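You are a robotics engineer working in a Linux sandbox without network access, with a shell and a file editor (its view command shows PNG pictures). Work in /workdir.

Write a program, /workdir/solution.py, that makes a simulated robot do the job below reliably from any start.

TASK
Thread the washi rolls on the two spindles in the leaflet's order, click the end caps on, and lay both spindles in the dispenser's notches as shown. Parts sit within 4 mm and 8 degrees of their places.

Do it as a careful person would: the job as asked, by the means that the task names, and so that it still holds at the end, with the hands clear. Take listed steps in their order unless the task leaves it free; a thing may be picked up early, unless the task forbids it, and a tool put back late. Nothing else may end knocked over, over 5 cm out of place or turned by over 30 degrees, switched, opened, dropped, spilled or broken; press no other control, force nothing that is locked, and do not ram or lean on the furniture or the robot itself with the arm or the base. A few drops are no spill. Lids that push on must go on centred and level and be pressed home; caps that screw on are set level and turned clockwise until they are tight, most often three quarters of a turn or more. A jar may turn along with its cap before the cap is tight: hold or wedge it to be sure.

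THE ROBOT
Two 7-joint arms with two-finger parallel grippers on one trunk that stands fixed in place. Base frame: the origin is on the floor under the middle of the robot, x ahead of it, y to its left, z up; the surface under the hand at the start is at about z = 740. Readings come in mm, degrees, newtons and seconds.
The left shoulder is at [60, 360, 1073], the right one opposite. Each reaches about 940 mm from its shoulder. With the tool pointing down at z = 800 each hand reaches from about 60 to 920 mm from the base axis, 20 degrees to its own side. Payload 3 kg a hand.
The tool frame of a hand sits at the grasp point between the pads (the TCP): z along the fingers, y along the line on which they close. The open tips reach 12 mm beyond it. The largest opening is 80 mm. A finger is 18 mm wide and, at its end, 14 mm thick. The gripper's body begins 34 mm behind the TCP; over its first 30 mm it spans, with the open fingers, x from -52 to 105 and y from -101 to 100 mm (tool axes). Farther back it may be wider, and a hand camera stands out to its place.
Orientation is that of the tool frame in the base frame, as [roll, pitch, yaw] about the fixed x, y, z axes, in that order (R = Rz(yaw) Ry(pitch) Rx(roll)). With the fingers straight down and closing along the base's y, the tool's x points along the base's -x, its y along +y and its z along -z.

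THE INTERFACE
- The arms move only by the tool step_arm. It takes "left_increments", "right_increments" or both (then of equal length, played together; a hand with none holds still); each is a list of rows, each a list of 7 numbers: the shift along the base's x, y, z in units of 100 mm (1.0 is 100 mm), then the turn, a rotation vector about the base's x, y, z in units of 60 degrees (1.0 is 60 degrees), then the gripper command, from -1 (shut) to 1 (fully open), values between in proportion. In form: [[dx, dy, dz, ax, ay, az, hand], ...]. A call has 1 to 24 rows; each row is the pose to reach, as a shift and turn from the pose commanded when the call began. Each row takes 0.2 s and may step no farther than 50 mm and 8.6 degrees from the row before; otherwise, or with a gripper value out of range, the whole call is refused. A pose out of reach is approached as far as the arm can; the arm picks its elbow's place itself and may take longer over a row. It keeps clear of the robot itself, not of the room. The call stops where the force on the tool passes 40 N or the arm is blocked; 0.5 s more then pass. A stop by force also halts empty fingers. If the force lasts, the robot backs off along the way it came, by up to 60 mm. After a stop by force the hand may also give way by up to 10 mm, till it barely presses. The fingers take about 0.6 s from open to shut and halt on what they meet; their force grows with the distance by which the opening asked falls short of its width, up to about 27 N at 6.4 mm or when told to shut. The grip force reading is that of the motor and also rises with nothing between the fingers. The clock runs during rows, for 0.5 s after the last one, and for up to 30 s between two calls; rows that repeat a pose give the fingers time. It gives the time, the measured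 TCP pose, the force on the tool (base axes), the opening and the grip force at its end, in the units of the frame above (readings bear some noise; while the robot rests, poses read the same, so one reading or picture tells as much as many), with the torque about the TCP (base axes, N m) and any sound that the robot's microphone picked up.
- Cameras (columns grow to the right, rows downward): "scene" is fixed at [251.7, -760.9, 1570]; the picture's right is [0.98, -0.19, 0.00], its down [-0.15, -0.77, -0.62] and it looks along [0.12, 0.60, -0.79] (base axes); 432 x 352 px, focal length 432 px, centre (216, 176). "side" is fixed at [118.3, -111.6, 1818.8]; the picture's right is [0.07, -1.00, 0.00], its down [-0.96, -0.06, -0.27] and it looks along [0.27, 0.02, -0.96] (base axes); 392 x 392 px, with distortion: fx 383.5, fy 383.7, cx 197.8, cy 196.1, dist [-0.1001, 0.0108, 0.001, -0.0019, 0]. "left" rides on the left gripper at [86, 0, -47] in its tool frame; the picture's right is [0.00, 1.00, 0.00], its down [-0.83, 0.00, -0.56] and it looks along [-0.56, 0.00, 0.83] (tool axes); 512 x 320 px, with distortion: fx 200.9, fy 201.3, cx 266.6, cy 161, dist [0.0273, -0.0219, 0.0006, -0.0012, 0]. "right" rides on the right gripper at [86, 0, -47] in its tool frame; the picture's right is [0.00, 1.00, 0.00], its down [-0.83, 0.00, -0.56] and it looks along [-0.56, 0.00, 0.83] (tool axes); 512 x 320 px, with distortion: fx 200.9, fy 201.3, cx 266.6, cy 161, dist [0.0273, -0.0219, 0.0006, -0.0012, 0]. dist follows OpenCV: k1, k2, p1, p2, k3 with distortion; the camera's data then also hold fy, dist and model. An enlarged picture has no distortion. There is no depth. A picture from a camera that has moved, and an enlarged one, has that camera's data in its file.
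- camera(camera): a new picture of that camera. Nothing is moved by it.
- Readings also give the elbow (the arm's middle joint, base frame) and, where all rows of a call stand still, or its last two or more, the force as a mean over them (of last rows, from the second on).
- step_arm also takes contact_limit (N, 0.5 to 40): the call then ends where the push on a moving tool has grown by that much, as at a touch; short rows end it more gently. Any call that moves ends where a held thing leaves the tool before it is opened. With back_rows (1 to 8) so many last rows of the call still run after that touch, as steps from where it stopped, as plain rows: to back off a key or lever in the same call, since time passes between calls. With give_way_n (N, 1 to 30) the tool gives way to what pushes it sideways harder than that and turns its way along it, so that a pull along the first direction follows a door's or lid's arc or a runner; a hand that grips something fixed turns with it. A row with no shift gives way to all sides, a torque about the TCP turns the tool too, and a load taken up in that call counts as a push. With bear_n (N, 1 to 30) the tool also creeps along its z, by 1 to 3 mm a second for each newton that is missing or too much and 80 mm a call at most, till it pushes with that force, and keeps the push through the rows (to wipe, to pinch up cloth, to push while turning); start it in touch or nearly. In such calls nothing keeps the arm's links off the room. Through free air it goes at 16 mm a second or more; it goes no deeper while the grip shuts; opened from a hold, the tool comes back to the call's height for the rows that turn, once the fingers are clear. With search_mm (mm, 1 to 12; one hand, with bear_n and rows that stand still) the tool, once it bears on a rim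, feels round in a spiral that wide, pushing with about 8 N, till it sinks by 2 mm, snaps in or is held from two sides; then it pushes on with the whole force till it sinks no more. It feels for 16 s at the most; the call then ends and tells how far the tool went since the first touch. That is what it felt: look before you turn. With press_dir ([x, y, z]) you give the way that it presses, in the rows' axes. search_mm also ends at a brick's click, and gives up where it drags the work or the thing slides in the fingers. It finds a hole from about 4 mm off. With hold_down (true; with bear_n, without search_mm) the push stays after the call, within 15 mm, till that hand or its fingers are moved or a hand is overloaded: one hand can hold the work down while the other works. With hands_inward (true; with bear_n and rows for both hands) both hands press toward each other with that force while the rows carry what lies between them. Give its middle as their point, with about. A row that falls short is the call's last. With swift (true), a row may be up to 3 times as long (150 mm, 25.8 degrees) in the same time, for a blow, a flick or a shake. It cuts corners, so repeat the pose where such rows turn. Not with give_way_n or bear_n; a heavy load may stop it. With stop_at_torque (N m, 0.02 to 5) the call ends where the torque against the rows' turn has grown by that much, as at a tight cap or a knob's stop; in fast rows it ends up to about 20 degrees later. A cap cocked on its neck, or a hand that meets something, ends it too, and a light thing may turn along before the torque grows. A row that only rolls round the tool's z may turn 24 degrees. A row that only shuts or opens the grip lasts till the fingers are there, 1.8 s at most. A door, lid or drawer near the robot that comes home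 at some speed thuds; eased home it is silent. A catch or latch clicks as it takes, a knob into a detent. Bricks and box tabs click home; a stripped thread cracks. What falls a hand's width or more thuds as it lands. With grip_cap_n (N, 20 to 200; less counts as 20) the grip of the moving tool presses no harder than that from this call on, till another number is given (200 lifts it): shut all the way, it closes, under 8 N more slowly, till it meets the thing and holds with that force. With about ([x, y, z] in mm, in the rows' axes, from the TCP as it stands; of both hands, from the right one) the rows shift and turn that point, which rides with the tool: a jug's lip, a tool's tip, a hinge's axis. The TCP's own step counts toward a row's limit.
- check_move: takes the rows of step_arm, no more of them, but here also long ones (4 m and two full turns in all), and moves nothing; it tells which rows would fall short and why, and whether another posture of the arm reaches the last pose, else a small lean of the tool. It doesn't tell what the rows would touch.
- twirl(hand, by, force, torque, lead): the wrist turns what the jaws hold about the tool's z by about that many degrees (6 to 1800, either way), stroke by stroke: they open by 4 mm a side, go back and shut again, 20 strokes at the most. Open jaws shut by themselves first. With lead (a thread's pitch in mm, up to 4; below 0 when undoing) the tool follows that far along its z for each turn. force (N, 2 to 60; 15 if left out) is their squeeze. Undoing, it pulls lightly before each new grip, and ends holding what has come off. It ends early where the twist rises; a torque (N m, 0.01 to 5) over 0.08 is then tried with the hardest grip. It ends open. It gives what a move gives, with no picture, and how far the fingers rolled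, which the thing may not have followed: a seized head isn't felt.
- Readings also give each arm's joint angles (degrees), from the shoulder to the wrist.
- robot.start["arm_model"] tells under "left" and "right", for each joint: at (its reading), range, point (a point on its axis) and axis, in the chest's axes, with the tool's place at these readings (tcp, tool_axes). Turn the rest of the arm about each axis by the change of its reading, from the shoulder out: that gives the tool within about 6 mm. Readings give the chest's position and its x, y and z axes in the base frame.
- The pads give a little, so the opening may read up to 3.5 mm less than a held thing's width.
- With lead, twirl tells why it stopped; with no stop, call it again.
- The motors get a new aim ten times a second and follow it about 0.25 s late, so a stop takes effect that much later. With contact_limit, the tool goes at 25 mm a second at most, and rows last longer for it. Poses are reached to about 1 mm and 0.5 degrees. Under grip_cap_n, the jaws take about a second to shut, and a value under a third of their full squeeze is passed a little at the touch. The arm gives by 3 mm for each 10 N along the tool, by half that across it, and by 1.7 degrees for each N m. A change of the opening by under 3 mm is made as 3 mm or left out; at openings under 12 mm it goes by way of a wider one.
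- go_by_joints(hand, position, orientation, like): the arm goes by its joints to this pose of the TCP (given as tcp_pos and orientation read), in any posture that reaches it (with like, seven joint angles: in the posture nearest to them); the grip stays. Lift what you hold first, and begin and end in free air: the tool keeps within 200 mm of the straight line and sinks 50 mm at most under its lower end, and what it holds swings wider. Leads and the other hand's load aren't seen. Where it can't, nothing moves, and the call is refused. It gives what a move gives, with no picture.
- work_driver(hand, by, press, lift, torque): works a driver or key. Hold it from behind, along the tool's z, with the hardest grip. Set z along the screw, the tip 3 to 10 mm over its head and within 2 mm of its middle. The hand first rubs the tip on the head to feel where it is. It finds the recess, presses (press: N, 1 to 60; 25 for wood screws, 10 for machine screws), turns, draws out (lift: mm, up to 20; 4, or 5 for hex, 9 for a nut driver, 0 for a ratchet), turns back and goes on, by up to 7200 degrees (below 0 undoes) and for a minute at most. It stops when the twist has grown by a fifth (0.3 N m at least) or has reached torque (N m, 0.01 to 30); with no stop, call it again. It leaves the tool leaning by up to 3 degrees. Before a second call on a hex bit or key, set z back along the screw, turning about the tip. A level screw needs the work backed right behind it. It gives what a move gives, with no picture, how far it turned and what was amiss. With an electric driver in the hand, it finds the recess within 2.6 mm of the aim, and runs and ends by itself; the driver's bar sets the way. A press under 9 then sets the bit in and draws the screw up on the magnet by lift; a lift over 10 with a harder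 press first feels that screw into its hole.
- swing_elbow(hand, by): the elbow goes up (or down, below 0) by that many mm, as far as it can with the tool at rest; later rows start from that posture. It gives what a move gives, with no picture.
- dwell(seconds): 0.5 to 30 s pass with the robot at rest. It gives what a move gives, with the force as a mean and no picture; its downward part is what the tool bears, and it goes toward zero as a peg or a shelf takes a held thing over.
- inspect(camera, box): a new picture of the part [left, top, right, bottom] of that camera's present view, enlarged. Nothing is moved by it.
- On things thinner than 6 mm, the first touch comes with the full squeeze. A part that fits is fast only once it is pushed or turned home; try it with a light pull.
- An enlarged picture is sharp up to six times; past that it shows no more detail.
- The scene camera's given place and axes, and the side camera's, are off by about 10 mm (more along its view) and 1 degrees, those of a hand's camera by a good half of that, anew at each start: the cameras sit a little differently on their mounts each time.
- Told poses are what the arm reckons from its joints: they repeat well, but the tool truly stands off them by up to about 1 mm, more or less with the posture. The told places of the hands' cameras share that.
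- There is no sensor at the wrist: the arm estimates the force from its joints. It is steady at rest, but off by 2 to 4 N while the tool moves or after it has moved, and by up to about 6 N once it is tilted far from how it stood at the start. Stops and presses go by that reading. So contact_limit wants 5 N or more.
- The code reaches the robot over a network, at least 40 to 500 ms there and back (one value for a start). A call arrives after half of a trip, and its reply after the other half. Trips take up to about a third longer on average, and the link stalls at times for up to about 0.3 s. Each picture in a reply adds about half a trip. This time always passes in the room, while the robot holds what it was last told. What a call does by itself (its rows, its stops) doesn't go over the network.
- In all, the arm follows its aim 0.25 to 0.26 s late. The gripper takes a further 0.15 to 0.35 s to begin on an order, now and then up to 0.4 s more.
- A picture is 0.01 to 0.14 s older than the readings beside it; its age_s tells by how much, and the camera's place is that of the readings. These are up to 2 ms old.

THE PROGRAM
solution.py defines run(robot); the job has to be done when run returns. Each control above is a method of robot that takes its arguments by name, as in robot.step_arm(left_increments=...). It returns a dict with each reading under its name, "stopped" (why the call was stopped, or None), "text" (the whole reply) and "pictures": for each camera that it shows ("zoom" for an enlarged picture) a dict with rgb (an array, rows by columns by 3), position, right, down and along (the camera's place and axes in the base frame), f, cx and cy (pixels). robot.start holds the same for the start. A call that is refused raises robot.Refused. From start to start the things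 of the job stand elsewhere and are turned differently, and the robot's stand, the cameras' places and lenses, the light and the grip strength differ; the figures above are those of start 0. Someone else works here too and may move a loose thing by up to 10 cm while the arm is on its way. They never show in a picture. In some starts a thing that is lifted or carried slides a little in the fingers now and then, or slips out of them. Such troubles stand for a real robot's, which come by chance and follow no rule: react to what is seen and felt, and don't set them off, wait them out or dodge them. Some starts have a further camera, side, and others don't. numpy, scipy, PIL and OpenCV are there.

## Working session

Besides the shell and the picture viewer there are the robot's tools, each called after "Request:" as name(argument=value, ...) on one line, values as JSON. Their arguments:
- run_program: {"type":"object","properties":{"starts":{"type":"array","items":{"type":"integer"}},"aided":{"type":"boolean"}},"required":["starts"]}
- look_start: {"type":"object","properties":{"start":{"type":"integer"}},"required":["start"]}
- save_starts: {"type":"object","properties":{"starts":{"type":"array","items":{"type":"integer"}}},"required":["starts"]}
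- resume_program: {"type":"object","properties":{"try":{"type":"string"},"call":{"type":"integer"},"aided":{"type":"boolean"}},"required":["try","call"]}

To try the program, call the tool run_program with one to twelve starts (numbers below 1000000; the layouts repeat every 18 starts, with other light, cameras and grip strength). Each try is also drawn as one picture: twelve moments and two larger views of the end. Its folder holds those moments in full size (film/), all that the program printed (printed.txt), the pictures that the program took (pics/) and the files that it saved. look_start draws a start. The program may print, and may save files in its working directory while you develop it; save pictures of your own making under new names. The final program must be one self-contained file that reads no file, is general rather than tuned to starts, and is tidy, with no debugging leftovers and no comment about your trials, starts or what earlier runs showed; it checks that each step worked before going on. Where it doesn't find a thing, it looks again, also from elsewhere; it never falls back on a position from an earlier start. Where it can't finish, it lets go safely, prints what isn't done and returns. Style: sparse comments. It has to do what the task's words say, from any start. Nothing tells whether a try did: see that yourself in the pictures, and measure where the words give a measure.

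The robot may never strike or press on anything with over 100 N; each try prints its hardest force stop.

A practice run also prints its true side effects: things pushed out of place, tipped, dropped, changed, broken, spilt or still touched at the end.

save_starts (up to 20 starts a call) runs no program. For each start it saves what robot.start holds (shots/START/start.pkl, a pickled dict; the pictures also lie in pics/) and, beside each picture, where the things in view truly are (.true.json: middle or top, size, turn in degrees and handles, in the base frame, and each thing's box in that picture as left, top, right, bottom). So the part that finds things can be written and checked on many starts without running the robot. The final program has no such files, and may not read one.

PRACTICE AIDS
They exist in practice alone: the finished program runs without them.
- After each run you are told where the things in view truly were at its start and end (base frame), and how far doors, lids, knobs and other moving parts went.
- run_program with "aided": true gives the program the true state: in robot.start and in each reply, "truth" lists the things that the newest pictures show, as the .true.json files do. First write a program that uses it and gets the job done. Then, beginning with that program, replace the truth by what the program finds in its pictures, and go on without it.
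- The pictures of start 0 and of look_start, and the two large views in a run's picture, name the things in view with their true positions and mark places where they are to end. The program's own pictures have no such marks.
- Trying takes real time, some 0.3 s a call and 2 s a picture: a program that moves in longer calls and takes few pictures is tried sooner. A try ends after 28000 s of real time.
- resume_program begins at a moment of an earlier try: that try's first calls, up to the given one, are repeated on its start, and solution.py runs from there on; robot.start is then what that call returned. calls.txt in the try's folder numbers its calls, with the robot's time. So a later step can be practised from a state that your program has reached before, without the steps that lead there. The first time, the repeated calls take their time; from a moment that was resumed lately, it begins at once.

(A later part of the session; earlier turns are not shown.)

Request:
run_program(starts=[0,4], aided=true)

```text
start 0: the program ran to its end; ended at 58 s after 54 calls; force stops 0; side effects: none; picture: runs/006_start0/film.png
truly, at the start (base frame, mm): washi tape dispenser middle [513.0, -86.0, 790.0], turned 77.0 degrees; wooden spindle middle [471.0, 221.0, 807.0], turned -151.0 degrees; red washi roll middle [572.0, 28.0, 756.0], turned -89.0 degrees; orange washi roll middle [597.0, -285.0, 756.0], turned 57.0 degrees; yellow washi roll middle [592.0, 235.0, 756.0], turned -48.0 degrees; green washi roll middle [309.0, 263.0, 756.0], turned 110.0 degrees; teal washi roll middle [544.0, 131.0, 756.0], turned -161.0 degrees; wooden spindle middle [518.0, -402.0, 807.0], turned 41.0 degrees; blue washi roll middle [336.0, -131.0, 756.0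], turned -47.0 degrees; purple washi roll middle [327.0, 160.0, 756.0], turned 95.0 degrees; pink washi roll middle [430.0, -441.0, 756.0], turned -152.0 degrees; brown washi roll middle [616.0, -356.0, 754.0], turned 19.0 degrees; black washi roll middle [520.0, -498.0, 756.0], turned 159.0 degrees; white end cap middle [382.0, 262.0, 754.0], turned -34.0 degrees; white end cap middle [316.0, -370.0, 754.0], turned -67.0 degrees; washi dispenser leaflet middle [758.0, -200.0, 873.0], turned -90.0 degrees
truly, at the end (base frame, mm): washi tape dispenser middle [513.0, -86.0, 790.0], turned 77.0 degrees; wooden spindle middle [471.0, 221.0, 807.0], turned -151.0 degrees; red washi roll middle [572.0, 28.0, 756.0], turned -89.0 degrees; orange washi roll middle [597.0, -285.0, 756.0], turned 57.0 degrees; yellow washi roll middle [592.0, 235.0, 756.0], turned -48.0 degrees; green washi roll middle [309.0, 263.0, 756.0], turned 110.0 degrees; teal washi roll middle [544.0, 131.0, 756.0], turned -161.0 degrees; wooden spindle middle [518.0, -402.0, 807.0], turned 41.0 degrees; blue washi roll middle [336.0, -131.0, 756.0], turned -47.0 degrees; purple washi roll middle [327.0, 160.0, 756.0], turned 95.0 degrees; pink washi roll middle [430.0, -441.0, 756.0], turned -152.0 degrees; brown washi roll middle [616.0, -356.0, 754.0], turned 19.0 degrees; black washi roll middle [520.0, -498.0, 756.0], turned 159.0 degrees; white end cap middle [382.0, 262.0, 754.0], turned -34.0 degrees; white end cap middle [316.0, -370.0, 754.0], turned -67.0 degrees
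[31, 17, 9, 105, 16, 80, 35]  
   #25 pic13 {'camera': 'left'}
   #26 pic14 {'camera': 'left', 'box': [133, 61, 398, 227]}
   #27 step l t27 [433.9, -34.5, 1100.3] [179.8, -29.9, -179.9] F[0.9, -0.8, 0.2] w80.0 J[30, 12, 9, 96, 16, 94, 38]  
   #28 step l t30 [430.0, 326.0, 1129.6] [-179.6, -0.3, 179.6] F[1.0, -1.0, 1.1] w80.0 J[14, -34, -8, 142, -4, 71, 9]  
   #29 step r t32 [502.7, -276.1, 994.5] [-179.7, -29.9, 179.9] F[1.2, 1.4, 0.5] w80.0 J[0, 6, 8, 119, 3, 83, 8]  
   #30 pic15 {'camera': 'right'}
   #31 pic16 {'camera': 'right', 'box': [135, 62, 400, 227]}
   #32 pic17 {'camera': 'right'}
target [ 597. -285.  764.]
   #33 pic18 {'camera': 'right', 'box': [213, 206, 308, 266]}
   #34 step r t35 [590.2, -286.8, 879.4] [179.8, -0.2, -172.0] F[-1.4, 1.4, 0.5] w80.0 J[0, 15, 7, 130, -3, 34, 2]  
   #35 pic19 {'camera': 'right', 'box': [189, 97, 343, 194]}
   #36 step r t38 [604.4, -232.9, 858.9] [179.9, -30.0, -96.9] F[-0.8, 2.6, 1.7] w80.0 J[10, 27, 10, 113, -36, 60, -38]  
   #37 pic20 {'camera': 'right', 'box': [185, 93, 347, 194]}
   #38 step r t40 [583.8, -394.7, 978.8] [-179.5, 10.4, -96.8] F[1.4, 1.4, 1.9] w80.0 J[-18, 2, 12, 130, 13, 47, -98]  
   #39 pic21 {'camera': 'right', 'box': [221, 115, 312, 171]}
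   #40 step r t44 [617.1, -334.2, 979.3] [-179.9, -29.9, 112.5] F[0.9, -1.4, 2.2] w80.0 J[-11, 15, 6, 112, 26, 69, 49]  
   #41 pic22 {'camera': 'right', 'box': [218, 114, 315, 174]}
   #42 step r t46 [587.7, -265.2, 871.0] [179.8, 9.9, 113.0] F[-1.5, 1.3, 0.9] w80.0 J[11, 16, 0, 131, -18, 31, 93]  
   #43 pic23 {'camera': 'right', 'box': [185, 94, 346, 195]}
   #44 step r t49 [463.1, -405.6, 994.7] [179.8, -30.1, -179.9] F[1.6, 0.8, 2.5] w80.0 J[-7, 0, 2, 128, -2, 82, -4]  
   #45 pic24 {'camera': 'right'}
   #46 pic25 {'camera': 'right', 'box': [134, 62, 398, 227]}
   #47 step r t52 [573.2, -163.9, 993.9] [-179.9, -30.3, 179.9] F[1.1, 2.6, 0.8] w80.0 J[4, 23, 15, 97, 4, 89, 19]  
   #48 pic26 {'camera': 'right'}
   #49 pic27 {'camera': 'right', 'box': [134, 62, 398, 228]}
   #50 step r t53 [432.5, -114.9, 993.7] [-179.9, -30.0, 179.9] F[-1.0, 3.0, 1.7] w80.0 J[8, 4, 19, 123, 12, 79, 23]  
   #51 pic28 {'camera': 'right'}
   #52 pic29 {'camera': 'right', 'box': [134, 62, 399, 228]}
   #53 step r t55 [432.7, -114.8, 1100.3] [-179.9, -29.9, 179.9] F[1.7, 2.5, 0.9] w80.0 J[7, -2, 19, 114, 13, 94, 24]  
   #54 step r t58 [430.0, -473.7, 1129.9] [-179.8, -0.1, -179.9] F[-0.7, 2.4, 1.5] w80.0 J[-9, -30, -6, 140, -3, 70, -14]  
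wall 42 cpu 1 pics 30

start 4: the program ran to its end; ended at 68 s after 53 calls; force stops 0; side effects: none; picture: runs/006_start4/film.png
truly, at the start (base frame, mm): washi tape dispenser middle [777.0, -67.0, 790.0], turned -180.0 degrees; wooden spindle middle [662.0, 163.0, 807.0], turned 116.0 degrees; red washi roll middle [801.0, 64.0, 756.0], turned 83.0 degrees; orange washi roll middle [546.0, -158.0, 755.0], turned 132.0 degrees; yellow washi roll middle [824.0, 199.0, 756.0], turned 118.0 degrees; green washi roll middle [847.0, 266.0, 756.0], turned 93.0 degrees; teal washi roll middle [780.0, 343.0, 756.0], turned -69.0 degrees; wooden spindle middle [836.0, -183.0, 807.0], turned -176.0 degrees; blue washi roll middle [631.0, -196.0, 756.0], turned 65.0 degrees; purple washi roll middle [566.0, 222.0, 756.0], turned 11.0 degrees; pink washi roll middle [703.0, -382.0, 756.0], turned -56.0 degrees; brown washi roll middle [709.0, -240.0, 756.0], turned 94.0 degrees; black washi roll middle [586.0, -410.0, 756.0], turned -132.0 degrees; white end cap middle [665.0, 349.0, 754.0], turned -28.0 degrees; white end cap middle [857.0, -296.0, 754.0], turned 7.0 degrees; washi dispenser project board middle [705.0, -50.0, 750.0], turned -89.0 degrees
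truly, at the end (base frame, mm): washi tape dispenser middle [777.0, -67.0, 790.0], turned -180.0 degrees; wooden spindle middle [662.0, 163.0, 807.0], turned 116.0 degrees; red washi roll middle [801.0, 64.0, 756.0], turned 83.0 degrees; orange washi roll middle [546.0, -158.0, 755.0], turned 132.0 degrees; yellow washi roll middle [824.0, 199.0, 756.0], turned 118.0 degrees; green washi roll middle [847.0, 266.0, 756.0], turned 93.0 degrees; teal washi roll middle [780.0, 343.0, 756.0], turned -69.0 degrees; wooden spindle middle [836.0, -183.0, 807.0], turned -176.0 degrees; blue washi roll middle [631.0, -196.0, 756.0], turned 65.0 degrees; purple washi roll middle [566.0, 222.0, 756.0], turned 11.0 degrees; pink washi roll middle [703.0, -382.0, 756.0], turned -56.0 degrees; brown washi roll middle [709.0, -240.0, 756.0], turned 94.0 degrees; black washi roll middle [586.0, -410.0, 756.0], turned -132.0 degrees; white end cap middle [665.0, 349.0, 754.0], turned -28.0 degrees; white end cap middle [857.0, -296.0, 754.0], turned 7.0 degrees
 43, 0, 62, 9, 91, 28]  
   #24 pic13 {'camera': 'left'}
   #25 pic14 {'camera': 'left', 'box': [133, 61, 398, 227]}
   #26 step l t32 [645.6, -13.2, 1100.7] [-179.9, -20.0, -179.9] F[0.7, 1.8, 2.6] w79.9 J[28, 48, 0, 39, 9, 109, 31]  
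   #27 step l t35 [430.0, 350.2, 1129.7] [-179.7, 0.1, 179.7] F[0.8, -0.3, 0.8] w79.9 J[17, -35, -13, 142, -7, 71, 8]  
   #28 step r t38 [722.7, -250.5, 1000.6] [-179.7, -20.0, 179.9] F[-3.2, -0.8, -2.3] w79.9 J[8, 40, 0, 66, 2, 92, 8]  
   #29 pic15 {'camera': 'right'}
   #30 pic16 {'camera': 'right', 'box': [134, 61, 399, 226]}
   #31 pic17 {'camera': 'right'}
target [ 631. -196.  764.]
   #32 pic18 {'camera': 'right', 'box': [251, 57, 356, 122]}
   #33 step r t41 [624.0, -199.6, 879.4] [-180.0, -0.1, -163.8] F[0.7, 0.6, -0.1] w79.9 J[12, 22, 3, 119, -2, 38, 1]  
   #34 pic19 {'camera': 'right', 'box': [190, 97, 344, 193]}
   #35 step r t44 [630.7, -144.2, 859.7] [179.8, -30.1, -88.8] F[2.0, -2.0, 0.3] w79.9 J[21, 34, 6, 101, -34, 64, -42]  
   #36 pic20 {'camera': 'right', 'box': [185, 94, 346, 195]}
   #37 step r t47 [634.0, -307.4, 977.9] [-179.7, 10.2, -88.7] F[0.8, 2.9, -1.1] w79.9 J[-11, 11, 14, 119, 9, 49, -94]  
   #38 pic21 {'camera': 'right', 'box': [221, 115, 312, 172]}
   #39 step r t52 [657.2, -241.6, 979.1] [-179.9, -30.0, 120.8] F[0.1, 0.5, 0.2] w79.9 J[1, 23, 2, 99, 26, 73, 51]  
   #40 pic22 {'camera': 'right', 'box': [218, 114, 315, 174]}
   #41 step r t54 [618.7, -176.6, 870.8] [179.9, 10.0, 120.9] F[0.0, -0.8, 1.1] w79.9 J[27, 22, -7, 120, -12, 35, 89]  
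   #42 pic23 {'camera': 'right', 'box': [185, 94, 346, 195]}
   #43 step r t57 [728.6, -382.3, 995.1] [-179.9, -30.1, 179.9] F[-1.6, -0.5, 0.1] w79.9 J[-2, 54, 2, 43, -2, 112, -1]  
   #44 pic24 {'camera': 'right'}
   #45 pic25 {'camera': 'right', 'box': [134, 62, 399, 227]}
   #46 step r t60 [745.4, -138.3, 997.3] [-179.9, -10.1, 179.7] F[-1.8, 0.0, -0.8] w79.9 J[13, 43, 6, 63, -1, 83, 18]  
   #47 pic26 {'camera': 'right'}
   #48 pic27 {'camera': 'right', 'box': [134, 62, 398, 227]}
   #49 step r t62 [647.0, -92.9, 999.6] [180.0, -19.7, -179.9] F[0.5, -0.3, -0.7] w79.9 J[15, 32, 9, 80, 2, 85, 23]  
   #50 pic28 {'camera': 'right'}
   #51 pic29 {'camera': 'right', 'box': [134, 61, 399, 227]}
   #52 step r t64 [647.1, -92.7, 1100.9] [179.9, -19.7, -179.8] F[-2.2, 0.4, -2.3] w79.9 J[15, 31, 9, 68, 3, 99, 24]  
   #53 step r t68 [429.9, -449.8, 1130.0] [179.8, -0.1, 179.9] F[-0.1, 1.3, -1.4] w79.9 J[-5, -32, -7, 141, -3, 71, -10]  
wall 47 cpu 1 pics 30
```

```bash
cd /workdir && ls -la . dev runs && cat build.sh && cat dev/p1_geom.py dev/p2_shapes.py dev/p3_view.py
```

```text
.:
total 80
drwxr-xr-x  9 agent agent  4096 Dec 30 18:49 .
drwxr-xr-x 22 root  root   4096 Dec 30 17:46 ..
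drwxr-xr-x  2 agent agent  4096 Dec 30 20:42 __pycache__
-rwxr-xr-x  1 agent agent   181 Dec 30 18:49 build.sh
drwxr-xr-x  2 agent agent  4096 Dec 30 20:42 dev
-rw-r--r--  1 agent agent   454 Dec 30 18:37 lf.py
-rw-r--r--  1 agent agent   518 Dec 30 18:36 mont.py
drwxr-xr-x  2 agent agent  4096 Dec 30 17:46 pics
drwxr-xr-x  8 agent agent  4096 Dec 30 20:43 runs
drwxr-xr-x 20 agent agent  4096 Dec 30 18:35 shots
-rw-r--r--  1 agent agent 29740 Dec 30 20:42 solution.py
drwxr-xr-x  3 agent agent  4096 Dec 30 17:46 start0
drwxr-xr-x  2 agent agent  4096 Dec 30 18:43 v

dev:
total 108
drwxr-xr-x 2 agent agent 4096 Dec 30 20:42 .
drwxr-xr-x 9 agent agent 4096 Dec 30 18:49 ..
-rw-r--r-- 1 agent agent 1580 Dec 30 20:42 dbg.py
-rw-r--r-- 1 agent agent  499 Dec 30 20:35 env.py
-rw-r--r-- 1 agent agent  780 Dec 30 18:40 grid.py
-rw-r--r-- 1 agent agent  224 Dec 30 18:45 m4.npy
-rw-r--r-- 1 agent agent 1958 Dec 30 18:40 meas1.py
-rw-r--r-- 1 agent agent 1213 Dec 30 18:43 meas2.py
-rw-r--r-- 1 agent agent 1493 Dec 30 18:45 meas3.py
-rw-r--r-- 1 agent agent 2249 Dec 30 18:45 meas4.py
-rw-r--r-- 1 agent agent 4724 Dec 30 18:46 meas5.py
-rw-r--r-- 1 agent agent 2085 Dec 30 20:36 p1_geom.py
-rw-r--r-- 1 agent agent 3305 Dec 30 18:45 p2_shapes.py
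-rw-r--r-- 1 agent agent 7081 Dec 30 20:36 p3_view.py
-rw-r--r-- 1 agent agent 2573 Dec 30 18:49 p4_parts.py
-rw-r--r-- 1 agent agent 9247 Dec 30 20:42 p5_arm.py
-rw-r--r-- 1 agent agent 2593 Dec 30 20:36 p6_find.py
-rw-r--r-- 1 agent agent 3655 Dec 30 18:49 t1.py
-rw-r--r-- 1 agent agent 1276 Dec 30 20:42 t2.py
-rw-r--r-- 1 agent agent  326 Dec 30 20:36 t_mat.py
-rw-r--r-- 1 agent agent 1063 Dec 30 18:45 tools.py
-rw-r--r-- 1 agent agent  701 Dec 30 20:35 top.py
-rw-r--r-- 1 agent agent 1940 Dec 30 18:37 x0.py

runs:
total 32
drwxr-xr-x 8 agent agent 4096 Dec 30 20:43 .
drwxr-xr-x 9 agent agent 4096 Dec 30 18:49 ..
drwxr-xr-x 4 agent agent 4096 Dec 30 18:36 002_start0
drwxr-xr-x 4 agent agent 4096 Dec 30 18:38 003_start0
drwxr-xr-x 4 agent agent 4096 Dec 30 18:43 004_start0
drwxr-xr-x 4 agent agent 4096 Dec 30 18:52 005_start0
drwxr-xr-x 4 agent agent 4096 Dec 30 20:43 006_start0
drwxr-xr-x 4 agent agent 4096 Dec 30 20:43 006_start4
#!/bin/bash
# usage: build.sh extra files...
cd /workdir/dev
cat p1_geom.py p2_shapes.py p3_view.py p4_parts.py p5_arm.py "$@" > ../solution.py
python3 -m py_compile ../solution.py
"""Threads the washi rolls on their spindles, caps them and lays them in the dispenser."""
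import functools
import itertools

import cv2
import numpy as np
from scipy.optimize import least_squares, linear_sum_assignment
from scipy.spatial.transform import Rotation

UP = np.array([0.0, 0.0, 1.0])
PIXEL = 0.5
norm = np.linalg.norm


# ---------------------------------------------------------------- geometry

def unit(v):
    return np.asarray(v, float) / norm(v)


def turn(axis, degrees):
    return Rotation.from_rotvec(np.radians(degrees) * np.asarray(axis, float)).as_matrix()


def rot_z(degrees):
    return turn(UP, degrees)


def azimuth(v):
    return np.degrees(np.arctan2(v[1], v[0]))


def heading(degrees):
    return rot_z(degrees)[:, 0]


def wrap(degrees):
    return (degrees + 180) % 360 - 180


def angle(a, b):
    return np.degrees(np.arctan2(norm(np.cross(a, b)), np.dot(a, b)))


def swing(a, b):
    """The shortest turn that takes direction a to direction b."""
    axis = np.cross(a, b)
    if norm(axis) < 1e-9:
        axis = np.cross(a, [0.6, 0.8, 0.01])
    return turn(unit(axis), angle(a, b))


class Pose:
    def __init__(self, p, R=None):
        self.p = np.array(p, float)
        self.R = np.eye(3) if R is None else np.array(R, float)

    def __mul__(self, other):
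        return Pose(self.p + self.R @ other.p, self.R @ other.R)

    def __call__(self, points):
        return np.asarray(points, float) @ self.R.T + self.p

    def inv(self):
        return Pose(-self.R.T @ self.p, self.R.T)

    def moved(self, shift):
        return Pose(self.p + shift, self.R)

    def nudged(self, step):
        return Pose(self.p + step[:3], Rotation.from_rotvec(step[3:], degrees=True).as_matrix() @ self.R)

    def offset(self, other):
        """The shift and turn (degrees) that nudge this pose to the other."""
        return np.r_[other.p - self.p, Rotation.from_matrix(other.R @ self.R.T).as_rotvec(degrees=True)]

    @property
    def axis(self):
        return self.R[:, 2]


def along(p, axis):
    return Pose(p, swing(UP, unit(axis)))


# ---------------------------------------------------------------- shapes

MARCH = np.concatenate([[0.8, 1.6, 2.6, 4], np.arange(6, 150, 3.0)])


class Shape:
    def outline(self, eye):
        """Points, tangents and kinds of the edges that are seen from eye, in the shape's frame."""
        points, tangents, kinds = self.edges(eye)
        seen = ~self.hides(points, eye)
        return points[seen], tangents[seen], kinds[seen]

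    def hides(self, points, eye):
        rays = eye - points
        rays /= norm(rays, axis=1, keepdims=True)
        return self.inside(points[:, None] + MARCH[:, None] * rays[:, None]).any(1)


class Round(Shape):
    """A turned part: tubes (inner radius, outer radius, from, to) and rims (radius, height, kind)."""

    def __init__(self, tubes, rims):
        self.tubes, self.rims = tubes, rims
        self.radius = max(t[1] for t in tubes)
        self.length = max(t[3] for t in tubes)
        self.middle = UP * self.length / 2
        self.size = np.hypot(self.radius, self.length / 2)

    def inside(self, points):
        r, h = np.hypot(points[..., 0], points[..., 1]), points[..., 2]
        hit = np.zeros(r.shape, bool)
        for r0, r1, h0, h1 in self.tubes:
            hit |= (r > r0 + 0.15 * np.sign(r0) - 0.01) & (r < r1 - 0.15) & (h > h0 + 0.05) & (h < h1 - 0.05)
        return hit

    def edges(self, eye):
        points, tangents, kinds = [], [], []
        for r, h, kind in self.rims:
            a = np.linspace(0, 2 * np.pi, int(12 + 1.6 * r), endpoint=False)
            points.append(np.c_[r * np.cos(a), r * np.sin(a), h + 0 * a])
            tangents.append(np.c_[-np.sin(a), np.cos(a), 0 * a])
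            kinds.append(np.full(len(a), kind))
        for _, r, h0, h1 in self.tubes:
            if np.hypot(*eye[:2]) > r + 1 and h1 - h0 > 9:
                h = np.arange(h0 + 2, h1 - 1.5, 2.5)
                for side in (-1, 1):
                    a = np.arctan2(eye[1], eye[0]) + side * np.arccos(r / np.hypot(*eye[:2]))
                    points.append(np.c_[r * np.cos(a) + 0 * h, r * np.sin(a) + 0 * h, h])
                    tangents.append(np.tile(UP, (len(h), 1)))
                    kinds.append(np.zeros(len(h), int))
        return np.vstack(points), np.vstack(tangents), np.concatenate(kinds)


class Blocks(Shape):
    """A part made of boxes (low corner, high corner), with straight edges (from, to)."""

    def __init__(self, boxes, lines=(), spacing=4.0):
        self.boxes = np.array(boxes, float)
        low, high = self.boxes[:, 0].min(0), self.boxes[:, 1].max(0)
        self.middle, self.size = (low + high) / 2, norm(high - low) / 2
        self.points, self.tangents = np.zeros((0, 3)), np.zeros((0, 3))
        for a, b in np.array(lines, float):
            n = max(1, round(norm(b - a) / spacing))
            self.points = np.vstack([self.points, a + np.outer((np.arange(n) + 0.5) / n, b - a)])
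            self.tangents = np.vstack([self.tangents, np.tile(unit(b - a), (n, 1))])

    def inside(self, points):
        hit = np.zeros(points.shape[:-1], bool)
        for low, high in self.boxes:
            hit |= ((points > low + 0.1) & (points < high - 0.1)).all(-1)
        return hit

    def edges(self, eye):
        return self.points, self.tangents, np.zeros(len(self.points), int)


# ---------------------------------------------------------------- pictures

class View:
    """A picture with its camera; mount corrects the told place of the camera."""

    def __init__(self, picture, mount=None, blockers=()):
        self.rgb = np.asarray(picture["rgb"], np.float32)
        self.smooth = cv2.GaussianBlur(self.rgb, (0, 0), 0.7)
        axes = np.array([picture["right"], picture["down"], picture["along"]], float).T
        self.told = Pose(picture["position"], Rotation.from_matrix(axes).as_matrix())
        self.mount = mount or [Pose([0, 0, 0])]
        self.f = np.array([picture["f"], picture.get("fy", picture["f"])], float)
        self.centre = np.array([picture["cx"], picture["cy"]], float) - PIXEL
        self.dist = np.array(picture.get("dist", np.zeros(5)), float)
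        self.blockers = list(blockers)
        self.height, self.width = self.rgb.shape[:2]

    @property
    def camera(self):
        return self.told * self.mount[0]

    def free(self):
        """1 where the picture isn't covered by the hand."""
        mask = np.ones((self.height, self.width), np.float32)
        for shape, pose in self.blockers:
            for box in shape.boxes:
                corners = pose(list(itertools.product(*zip(box[0] - 1.5, box[1] + 1.5))))
                if (self.camera.inv()(corners)[:, 2] > 5).all():
                    cv2.fillConvexPoly(mask, cv2.convexHull(self.project(corners).round().astype(np.int32)), 0)
        mask[[0, -1]] = mask[:, [0, -1]] = 0
        return mask

    def project(self, points):
        q = self.camera.inv()(points)
        xy = np.clip(q[..., :2] / np.maximum(q[..., 2:], 1.0), -1.9, 1.9)
        if self.dist.any():
            k1, k2, p1, p2, _ = self.dist
            x, y = xy[..., 0], xy[..., 1]
            r2 = np.minimum(x * x + y * y, 2.9)
            k = 1 + k1 * r2 + k2 * r2 * r2
            xy = np.stack([x * k + 2 * p1 * x * y + p2 * (r2 + 2 * x * x),
                           y * k + 2 * p2 * x * y + p1 * (r2 + 2 * y * y)], -1)
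        return xy * self.f + self.centre

    def scale(self, point):
        """Pixels per millimetre at a point."""
        return self.f[0] / max(1.0, self.camera.inv()(point)[2])

    def holds(self, uv, margin=1.0):
        return ((uv > margin) & (uv < np.array([self.width, self.height]) - 1 - margin)).all(-1)

    def sample(self, uv, image=None):
        image = self.smooth if image is None else image
        grid = np.asarray(uv, np.float32).reshape(-1, uv.shape[-2], 2)
        out = cv2.remap(image, grid, None, cv2.INTER_LINEAR, borderMode=cv2.BORDER_REPLICATE)
        return out.reshape(uv.shape[:-1] + image.shape[2:])

    def hidden(self, points, others=()):
        eye, hit = self.camera.p, np.zeros(len(points), bool)
        for shape, pose in [*self.blockers, *others]:
            back = pose.inv()
            hit |= shape.hides(back(points), back(eye))
        return hit


def find_edges(view, shape, pose, reach, others=()):
    """For each visible edge point of the shape, the picture's edge within reach (mm) across it."""
    points, tangents, kinds = shape.outline(pose.inv()(view.camera.p))
    world = pose(points)
    uv = view.project(world)
    run = view.project(pose(points + 0.1 * tangents)) - uv
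    keep = view.holds(uv, 3) & (norm(run, axis=1) > 0.02 * view.scale(pose.p))
    keep[keep] = ~view.hidden(world[keep], others)
    points, kinds, uv, run = points[keep], kinds[keep], uv[keep], run[keep]
    if len(points) < 8:
        return None
    run /= norm(run, axis=1, keepdims=True)
    normal = np.c_[run[:, 1], -run[:, 0]]
    outward = view.project(pose(points * [1.01, 1.01, 1])) - uv
    normal *= np.where((outward * normal).sum(1) < 0, -1, 1)[:, None]
    span = max(2.5, reach * view.scale(pose(shape.middle)))
    step = max(0.7, span / 14)
    offsets = np.arange(-int(span / step) - 2, int(span / step) + 3) * step
    line = uv[:, None] + offsets[:, None] * normal[:, None]
    image = view.smooth if step < 1.6 else cv2.GaussianBlur(view.rgb, (0, 0), step * 0.55)
    profile = sum(view.sample(line + s * run[:, None], image) for s in (-1.5, 0, 1.5)) / 3
    change = profile[:, 2:] - profile[:, :-2]
    strength = norm(change, axis=2)
    white = profile.min(2)
    signed = np.maximum(0, kinds[:, None] * (white[:, 2:] - white[:, :-2])) * 1.7
    strength = np.where(kinds[:, None] == 0, strength, signed)
    offsets = offsets[2:-2]
    left, mid, right = strength[:, :-2], strength[:, 1:-1], strength[:, 2:]
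    merit = ((mid >= left) & (mid > right)) * mid / (mid + 40) * np.exp(-0.5 * (offsets / (0.7 * span)) ** 2)
    rows, best = np.arange(len(points)), merit.argmax(1)
    a, b, c = left[rows, best], mid[rows, best], right[rows, best]
    found = offsets[best] + step * np.clip(0.5 * (a - c) / np.minimum(a - 2 * b + c, -1e-3), -1, 1)
    weight = np.clip((b - 5) / 15, 0, 1) * (merit.max(1) > 0)
    return dict(points=points, normal=normal, target=uv + found[:, None] * normal, weight=weight,
                offset=found, kinds=kinds, span=span)


def misfit(view, pose, edges):
    return ((view.project(pose(edges["points"])) - edges["target"]) * edges["normal"]).sum(1)


def fit(views, shape, pose, sigma, reaches=(6, 3, 1.5, 0.8), others=()):
    """Moves a shape onto the pictures' edges. sigma: how far it may go (x, y, z in mm, turns in degrees).

    Gives the pose and the share of its edges that the pictures bear out."""
    shift = Pose(shape.middle)
    start, state, prior = pose * shift, np.zeros(6), 1 / np.asarray(sigma, float)

    def at(x):
        return start.nudged(x) * shift.inv()

    for reach in reaches:
        found = [(v, e) for v in views if (e := find_edges(v, shape, at(state), reach, others))]
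        if not found:
            return pose, 0.0
        weight = np.concatenate([e["weight"] for _, e in found])
        span = np.concatenate([np.full(len(e["weight"]), e["span"]) for _, e in found])

        def errors(x):
            return np.concatenate([misfit(v, at(x), e) for v, e in found])

        error = errors(state)
        slope = np.stack([(errors(state + d) - error) / 0.01 for d in np.eye(6) * 0.01], 1)
        step = np.zeros(6)
        for width in (0.6, 0.35, 0.2, 0.15):
            soft = np.maximum(0.6, width * span)
            w = weight / (1 + ((error + slope @ step) / soft) ** 2) ** 2 / (3 * soft) ** 2
            step = np.linalg.solve(slope.T @ (w[:, None] * slope) + np.diag(prior ** 2),
                                   -slope.T @ (w * error) - prior ** 2 * state)
        state = state + step
    return at(state), support(views, shape, at(state), others)


def support(views, shape, pose, others=()):
    votes = []
    for view in views:
        edges = find_edges(view, shape, pose, 1.0, others)
        if edges:
            slack = max(0.9, 0.3 * view.scale(pose(shape.middle)))
            votes.append(edges["weight"] * np.exp(-0.5 * (edges["offset"] / slack) ** 2))
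    return float(np.concatenate(votes).sum() / (sum(map(len, votes)) + 5)) if votes else 0.0
```

```bash
cd /workdir && cat dev/p4_parts.py dev/p5_arm.py dev/p6_find.py
```

```text
# ---------------------------------------------------------------- the kit

ORDER = (("red", "orange", "yellow", "green", "teal"), ("blue", "purple", "pink", "brown", "black"))
ROLL = Round([(15, 22, 0, 15)], [(14.95, 15, 1), (16.5, 15, -1), (22, 15, 0), (22, 0, 0), (14.95, 0, 1), (16.5, 0, -1)])
CAP = Round([(5.3, 20, 0, 10)], [(5.3, 10, 0), (20, 10, 0), (20, 0, 0), (5.3, 0, 0)])
SOCKET = Round([(5.5, 19, 0, 11.7)], [(5.5, 11.7, 0), (18.95, 11.7, 0), (18.95, 0, 0)])
SPINDLE = Round([(0, 5, 0, 12), (0, 20, 12, 17), (0, 14, 17, 91), (0, 11, 91, 94), (0, 5, 94, 115.8), (0, 3.8, 115.8, 117)],
                [(20, 12, 0), (20, 17, 0), (14, 17, 0), (14, 91, 0), (11, 94, 0), (5, 94, 0), (5, 115.8, 0), (3.8, 117, 0)])
FLANGE_TOP, SHOULDER, BALANCE = 17.0, 94.0, 58.0
NOTCHES = ((0, -37.0, 45.5), (0, 43.0, 69.8))


def dispenser_shape():
    x, y, wall, floor, rail, step = 57.7, 75.0, 10.0, 13.6, 32.3, 3.0
    boxes, side = [((-x, -y, 0), (x, y, floor)), ((-x, -y, 0), (x, 7.3 - y, rail))], [(-y, 1.5)]
    for (_, c, h), y0, y1 in zip(NOTCHES, (-y, step), (step, y)):
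        top = h + 11.9
        side += [(y0, top), (c - 9.6, top), (c - 5.6, top - 6), (c - 5.6, h - 5), (c + 5.6, h - 5),
                 (c + 5.6, top - 6), (c + 9.6, top), (y1, top)]
        for a, b, z in ((y0, y1, h - 5), (y0, c - 5.6, top - 6), (c + 5.6, y1, top - 6), (y0, c - 9.6, top), (c + 9.6, y1, top)):
            boxes += [((-x, a, 0), (wall - x, b, z)), ((x - wall, a, 0), (x, b, z))]
    side.append((y, 1.5))
    lines = [((-x, *p), (x, *p)) for p in (side[0], side[-1])]
    lines += [((wall - x, *p), (x - wall, *p)) for p in ((y, floor), (-y, rail), (7.3 - y, rail))]
    for s in (-1, 1):
        outer, inner = s * x, s * (x - wall)
        lines += [((e, *p), (e, *q)) for e in (outer, inner) for p, q in zip(side, side[1:])]
        lines += [((outer, *p), (inner, *p)) for p in side[1:-1]]
        lines += [((outer, *side[0]), (outer, *side[-1])), ((inner, 7.3 - y, floor), (inner, y, floor))]
    return Blocks(boxes, lines)


DISPENSER = dispenser_shape()


def gripper_boxes(width):
    w = width / 2
    boxes = [((-20, -102, -112), (20, 102, -35)), ((-53, -16, -86), (-29, 16, -44)), ((72, -15, -84), (112, 15, -46)),
             ((20, -7, -100), (75, 7, -66)), ((-45, -45, -260), (45, 45, -108))]
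    for s in (-1, 1):
        for x, y0, y1, z0, z1 in ((9.5, 0, 15.5, -6.5, 12), (10.5, 8, 21, -15, -6.5), (11.5, 10, 27, -35, -15)):
            boxes.append(((-x, min(s * (w + y0), s * (w + y1)), z0), (x, max(s * (w + y0), s * (w + y1)), z1)))
    return boxes


# ---------------------------------------------------------------- arms

class Trouble(Exception):
    """A step didn't go as meant."""


def tool_down(side, pitch=0.0):
    """Fingers down, the camera toward the azimuth side; pitch raises the camera."""
    return rot_z(side) @ turn([0, 1, 0], -pitch) @ np.diag([1.0, -1.0, -1.0])


class Kinematics:
    """Tells the elbow-up posture of an arm for a tool pose."""

    def __init__(self, model, chest):
        self.at, self.range = np.array(model["at"]), np.array(model["range"])
        self.points, self.axes = chest(model["point"]), np.array(model["axis"]) @ chest.R.T
        self.axes /= norm(self.axes, axis=1, keepdims=True)
        self.tool = chest * Pose(model["tcp"], Rotation.from_matrix(np.array(model["tool_axes"]).T).as_matrix())
        self.shoulder = self.points[0]
        self.signs = np.sign(self.axes[[0, 6], 2])

    def forward(self, joints):
        turns = Rotation.from_rotvec(self.axes * (joints - self.at)[:, None], degrees=True).as_matrix()
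        R, p, points, axes = np.eye(3), np.zeros(3), [], []
        for point, axis, T in zip(self.points, self.axes, turns):
            points.append(R @ point + p)
            axes.append(R @ axis)
            p, R = points[-1] - R @ T @ point, R @ T
        return Pose(p, R) * self.tool, np.array(points), np.array(axes)

    def posture(self, pose):
        """Joint angles, or None where the pose is out of easy reach."""
        out = azimuth(pose.p - 210 * pose.axis - self.shoulder)
        joints = np.array([self.signs[0] * out, 5, 0, 120, 0, 55, self.signs[1] * (azimuth(-pose.R[:, 0]) - out)])
        free = [0, 1, 3, 4, 5, 6]
        for _ in range(25):
            tool, points, axes = self.forward(joints)
            error = np.r_[pose.p - tool.p, 300 * Rotation.from_matrix(pose.R @ tool.R.T).as_rotvec()]
            if norm(error) < 1:
                joints[6] = self.range[6].mean() + wrap(joints[6] - self.range[6].mean())
                margin = np.array([10, 10, 0, 5, 30, 10, 14])
                inside = (joints > self.range[:, 0] + margin) & (joints < self.range[:, 1] - margin)
                return joints if inside.all() and joints[3] > 42 and joints[5] > 9 else None
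            J = np.c_[np.cross(axes, tool.p - points), 300 * axes][free].T
            step = np.degrees(np.linalg.solve(J.T @ J + 150 * np.eye(6), J.T @ error))
            joints[free] += step * min(1, 25 / abs(step).max())
        return None


class Hand:
    def __init__(self, rig, name):
        self.rig, self.name = rig, name
        start = rig.robot.start
        chest = Pose(start["chest position"], np.array(start["chest axes"]).T)
        self.arm = Kinematics(start["arm_model"][name], chest)
        self.lens = View(start["pictures"][name])
        self.lens.told = self.pose.inv() * self.lens.told
        self.mount = self.lens.mount
        self.opening, self.aim, self.trust = 80.0, self.pose, 1

    def reading(self, key):
        return np.array(self.rig.reply[f"{self.name}_{key}"], float)

    @property
    def pose(self):
        return Pose(self.reading("tcp_pos"), Rotation.from_euler("xyz", self.reading("orientation"), degrees=True).as_matrix())

    @property
    def width(self):
        return float(self.reading("grip_width"))

    def play(self, poses, **options):
        """One call of rows. The pose last commanded is kept, and drawn toward the readings in free air."""
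        rows = [[*(q.p - self.aim.p) / 100, *Rotation.from_matrix(q.R @ self.aim.R.T).as_rotvec(degrees=True) / 60,
                 self.opening / 40 - 1] for q in poses]
        rows = [[float(v) for v in row] for row in rows]
        stopped = self.rig.call("step_arm", **{f"{self.name}_increments": rows}, **options)["stopped"]
        lag = poses[-1].offset(self.pose)
        if stopped or "bear_n" in options or norm(lag[:3]) > 2.5 or norm(lag[3:]) > 1.5:
            self.aim, self.trust = self.pose, 1
        elif norm(self.aim.offset(poses[-1])) > 2:
            self.trust = min(self.trust + 1, 4)
            self.aim = poses[-1].nudged(lag / self.trust)
        else:
            self.aim = poses[-1]
        return stopped

    def follow(self, waypoints, pace=45.0, **options):
        """Straight from pose to pose, at most pace mm a row. Gives the reason of a stop."""
        waypoints = list(waypoints)
        while waypoints:
            last, rows = self.aim, []
            while waypoints and len(rows) < 24 and norm(self.aim.offset(last)[3:]) < 165:
                step = last.offset(waypoints[0])
                n = max(1, int(np.ceil(max(norm(step[:3]) / pace, norm(step[3:]) / 8.3) - 1e-6)))
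                last = last.nudged(step / n)
                rows.append(last)
                if n == 1:
                    waypoints.pop(0)
            stopped = self.play(rows, **options)
            if stopped or ("bear_n" not in options and norm(last.p - self.pose.p) > 12):
                return stopped or "fell short"
        return None

    def move(self, pose, pace=45.0, **options):
        return self.follow([pose], pace, **options)

    def feel(self, pose, force=9.0, pace=8.0):
        """A slow move that ends at a touch."""
        return self.move(pose, pace, contact_limit=force)

    def grip(self, opening):
        self.opening = float(np.clip(opening, 0, 80))
        return self.play([self.aim] * 2)

    def rise(self, height):
        if self.aim.p[2] < height - 1:
            return self.move(Pose([*self.aim.p[:2], height], self.aim.R), 30)
        return None

    def travel(self, goal):
        """Round the shoulder to a pose, through free air, turning the way that the wrist allows."""
        start, joints, posture = self.aim, self.reading("joint angles"), self.arm.posture(goal)
        if posture is None:
            raise Trouble(f"the {self.name} hand can't reach {goal.p.round()}")
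        a, b = start.p - self.arm.shoulder, goal.p - self.arm.shoulder
        sweep, radii = wrap(azimuth(b) - azimuth(a)), (norm(a[:2]), norm(b[:2]))
        leans = [start.R.T @ UP, goal.R.T @ UP]
        flats = [q.R @ swing(lean, -UP).T for q, lean in zip((start, goal), leans)]
        spin = wrap(azimuth(flats[1][:, 0]) - azimuth(flats[0][:, 0]))
        spin += 360 * round((self.arm.signs[1] * (posture[6] - joints[6]) + sweep - spin) / 360)
        length = max(norm(b - a), np.radians(abs(sweep)) * max(radii))
        n = int(np.ceil(max(1, length / 43, np.hypot(spin, angle(*leans)) / 8)))
        path = []
        for t in np.arange(1, n + 1) / n:
            p = self.arm.shoulder + heading(azimuth(a) + t * sweep) * (radii[0] + t * (radii[1] - radii[0]))
            p[2] = start.p[2] + t * (goal.p[2] - start.p[2])
            path.append(Pose(p, rot_z(t * spin) @ flats[0] @ swing(unit((1 - t) * leans[0] + t * leans[1]), -UP)))
        stopped = self.follow(path)
        if stopped:
            raise Trouble(f"the {self.name} hand stopped on its way: {stopped}")

    def viewpoints(self, point, distance, sides, pitches, floor):
        """Reachable poses from which the camera sees the point at that distance, the fingers above floor."""
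        eye = self.lens.camera
        for pitch in pitches:
            for side in sides:
                R = tool_down(side, pitch)
                ray = R @ eye.R @ unit([0, -0.08, 1])
                p = point - distance * ray - R @ eye.p
                pose = Pose(p - ray * min(0, (floor - p[2]) / ray[2]), R)
                if self.arm.posture(pose) is not None:
                    yield pose

    def inward(self, point):
        return azimuth(self.arm.shoulder - point)

    def blockers(self):
        return [(Blocks(gripper_boxes(self.width)[5:] + gripper_boxes(self.width)[:1]), self.pose)]

    def picture(self):
        return View(self.rig.call("camera", camera=self.name)["pictures"][self.name], self.mount, self.blockers())

    def zoom(self, points, margin):
        """An enlarged picture of these points with a margin (mm) round them, or None if they're out of view."""
        local = self.pose.inv()(np.atleast_2d(points))
        uv = self.lens.project(local)
        if not self.lens.holds(uv.mean(0)) or (self.lens.camera.inv()(local)[:, 2] < 15).any():
            return None
        pad = np.array([[margin * self.lens.scale(q)] for q in local])
        pad = pad * (1 + (((uv - self.lens.centre) / self.lens.f) ** 2)) ** 0.5
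        size = np.array([self.lens.width, self.lens.height])
        low, high = np.clip((uv - pad).min(0), 0, size), np.clip((uv + pad).max(0), 0, size)
        half = size * min(0.49, max(1 / 12, *((high - low) / size / 2)))
        middle = np.clip((low + high) / 2, half, size - half)
        box = [int(round(v)) for v in (*(middle - half), *(middle + half))]
        return View(self.rig.call("inspect", camera=self.name, box=box)["pictures"]["zoom"], self.mount, self.blockers())


class Rig:
    def __init__(self, robot):
        self.robot, self.reply = robot, robot.start
        self.hands = [Hand(self, "left"), Hand(self, "right")]

    def call(self, control, **arguments):
        reply = getattr(self.robot, control)(**arguments)
        if "time_s" in reply:
            self.reply = reply
        return reply


# ---------------------------------------------------------------- finding things

MAT_HALF, MAT_THICK, TABLE = np.array([155.0, 420.0]), 9.0, 740.0
MAT_CORNERS = [(x * MAT_HALF[0], y * MAT_HALF[1], 0) for x, y in ((-1, -1), (-1, 1), (1, 1), (1, -1))]
MAT = Blocks([((*-MAT_HALF, -MAT_THICK), (*MAT_HALF, 0))], list(zip(MAT_CORNERS, np.roll(MAT_CORNERS, 1, 0))), 15)


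class Plan:
    """A level grid of points round a pose, on which pictures are laid out as seen from above."""

    def __init__(self, frame, half, cell):
        self.frame, self.cell = frame, cell
        x, y = (np.arange(-h, h + 1e-6, cell) for h in half)
        self.local = np.stack(np.broadcast_arrays(x[:, None], y[None], 0.0), -1)
        self.points = frame(self.local)

    def lay(self, view, height, image=None):
        uv = view.project(self.points + height * UP)
        return view.sample(uv, image), view.sample(uv, view.free) > 0.99

    def kernel(self, radius):
        n = int(np.ceil(radius / self.cell))
        return np.meshgrid(*[np.arange(-n, n + 1) * self.cell] * 2, indexing="ij")

    def peaks(self, score, apart, least):
        size = 2 * int(apart / self.cell) + 1
        top = (score >= cv2.dilate(score, np.ones((size, size), np.uint8))) & (score > least)
        return sorted(((float(score[i, j]), self.points[i, j], (i, j)) for i, j in zip(*np.nonzero(top))), key=lambda t: -t[0])


def blur(image, kernel):
    return cv2.filter2D(image.astype(np.float32), -1, (kernel / kernel.sum()).astype(np.float32), borderType=cv2.BORDER_CONSTANT)


def warmth(rgb):
    return (rgb[..., 0] - rgb[..., 2]) / (rgb[..., 0] + rgb[..., 2] + 20)


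def find_mat(views):
    """The blue-grey board on the wooden table."""
    plan = Plan(Pose([600, 0, TABLE + MAT_THICK]), (450, 800), 6.0)
    cool, seen = 0, 0
    for view in views:
        warm, ok = plan.lay(view, 0, warmth(view.smooth))
        if ok.sum() > 500:
            wood = np.percentile(warm[ok], 80)
            cool, seen = cool + ok * np.clip((wood - warm - 0.17) / 0.12, -1, 1), seen + ok
    cool = cool / np.maximum(seen, 1)
    x, y = plan.kernel(480)
    best = (-9, None)
    for yaw in np.arange(-15, 15.1, 1.5):
        local = np.stack([x, y], -1) @ rot_z(yaw)[:2, :2]
        out = (abs(local) - MAT_HALF).max(-1)
        score = blur(cool, out < -50) + blur(cool, (out > -50) & (out < 0)) - 2 * blur(cool, (out > 0) & (out < 35))
        i = np.unravel_index(score.argmax(), score.shape)
        best = max(best, (score[i], Pose(plan.points[i], rot_z(yaw))), key=lambda t: t[0])
    return best[1], float(best[0]) / 4
```

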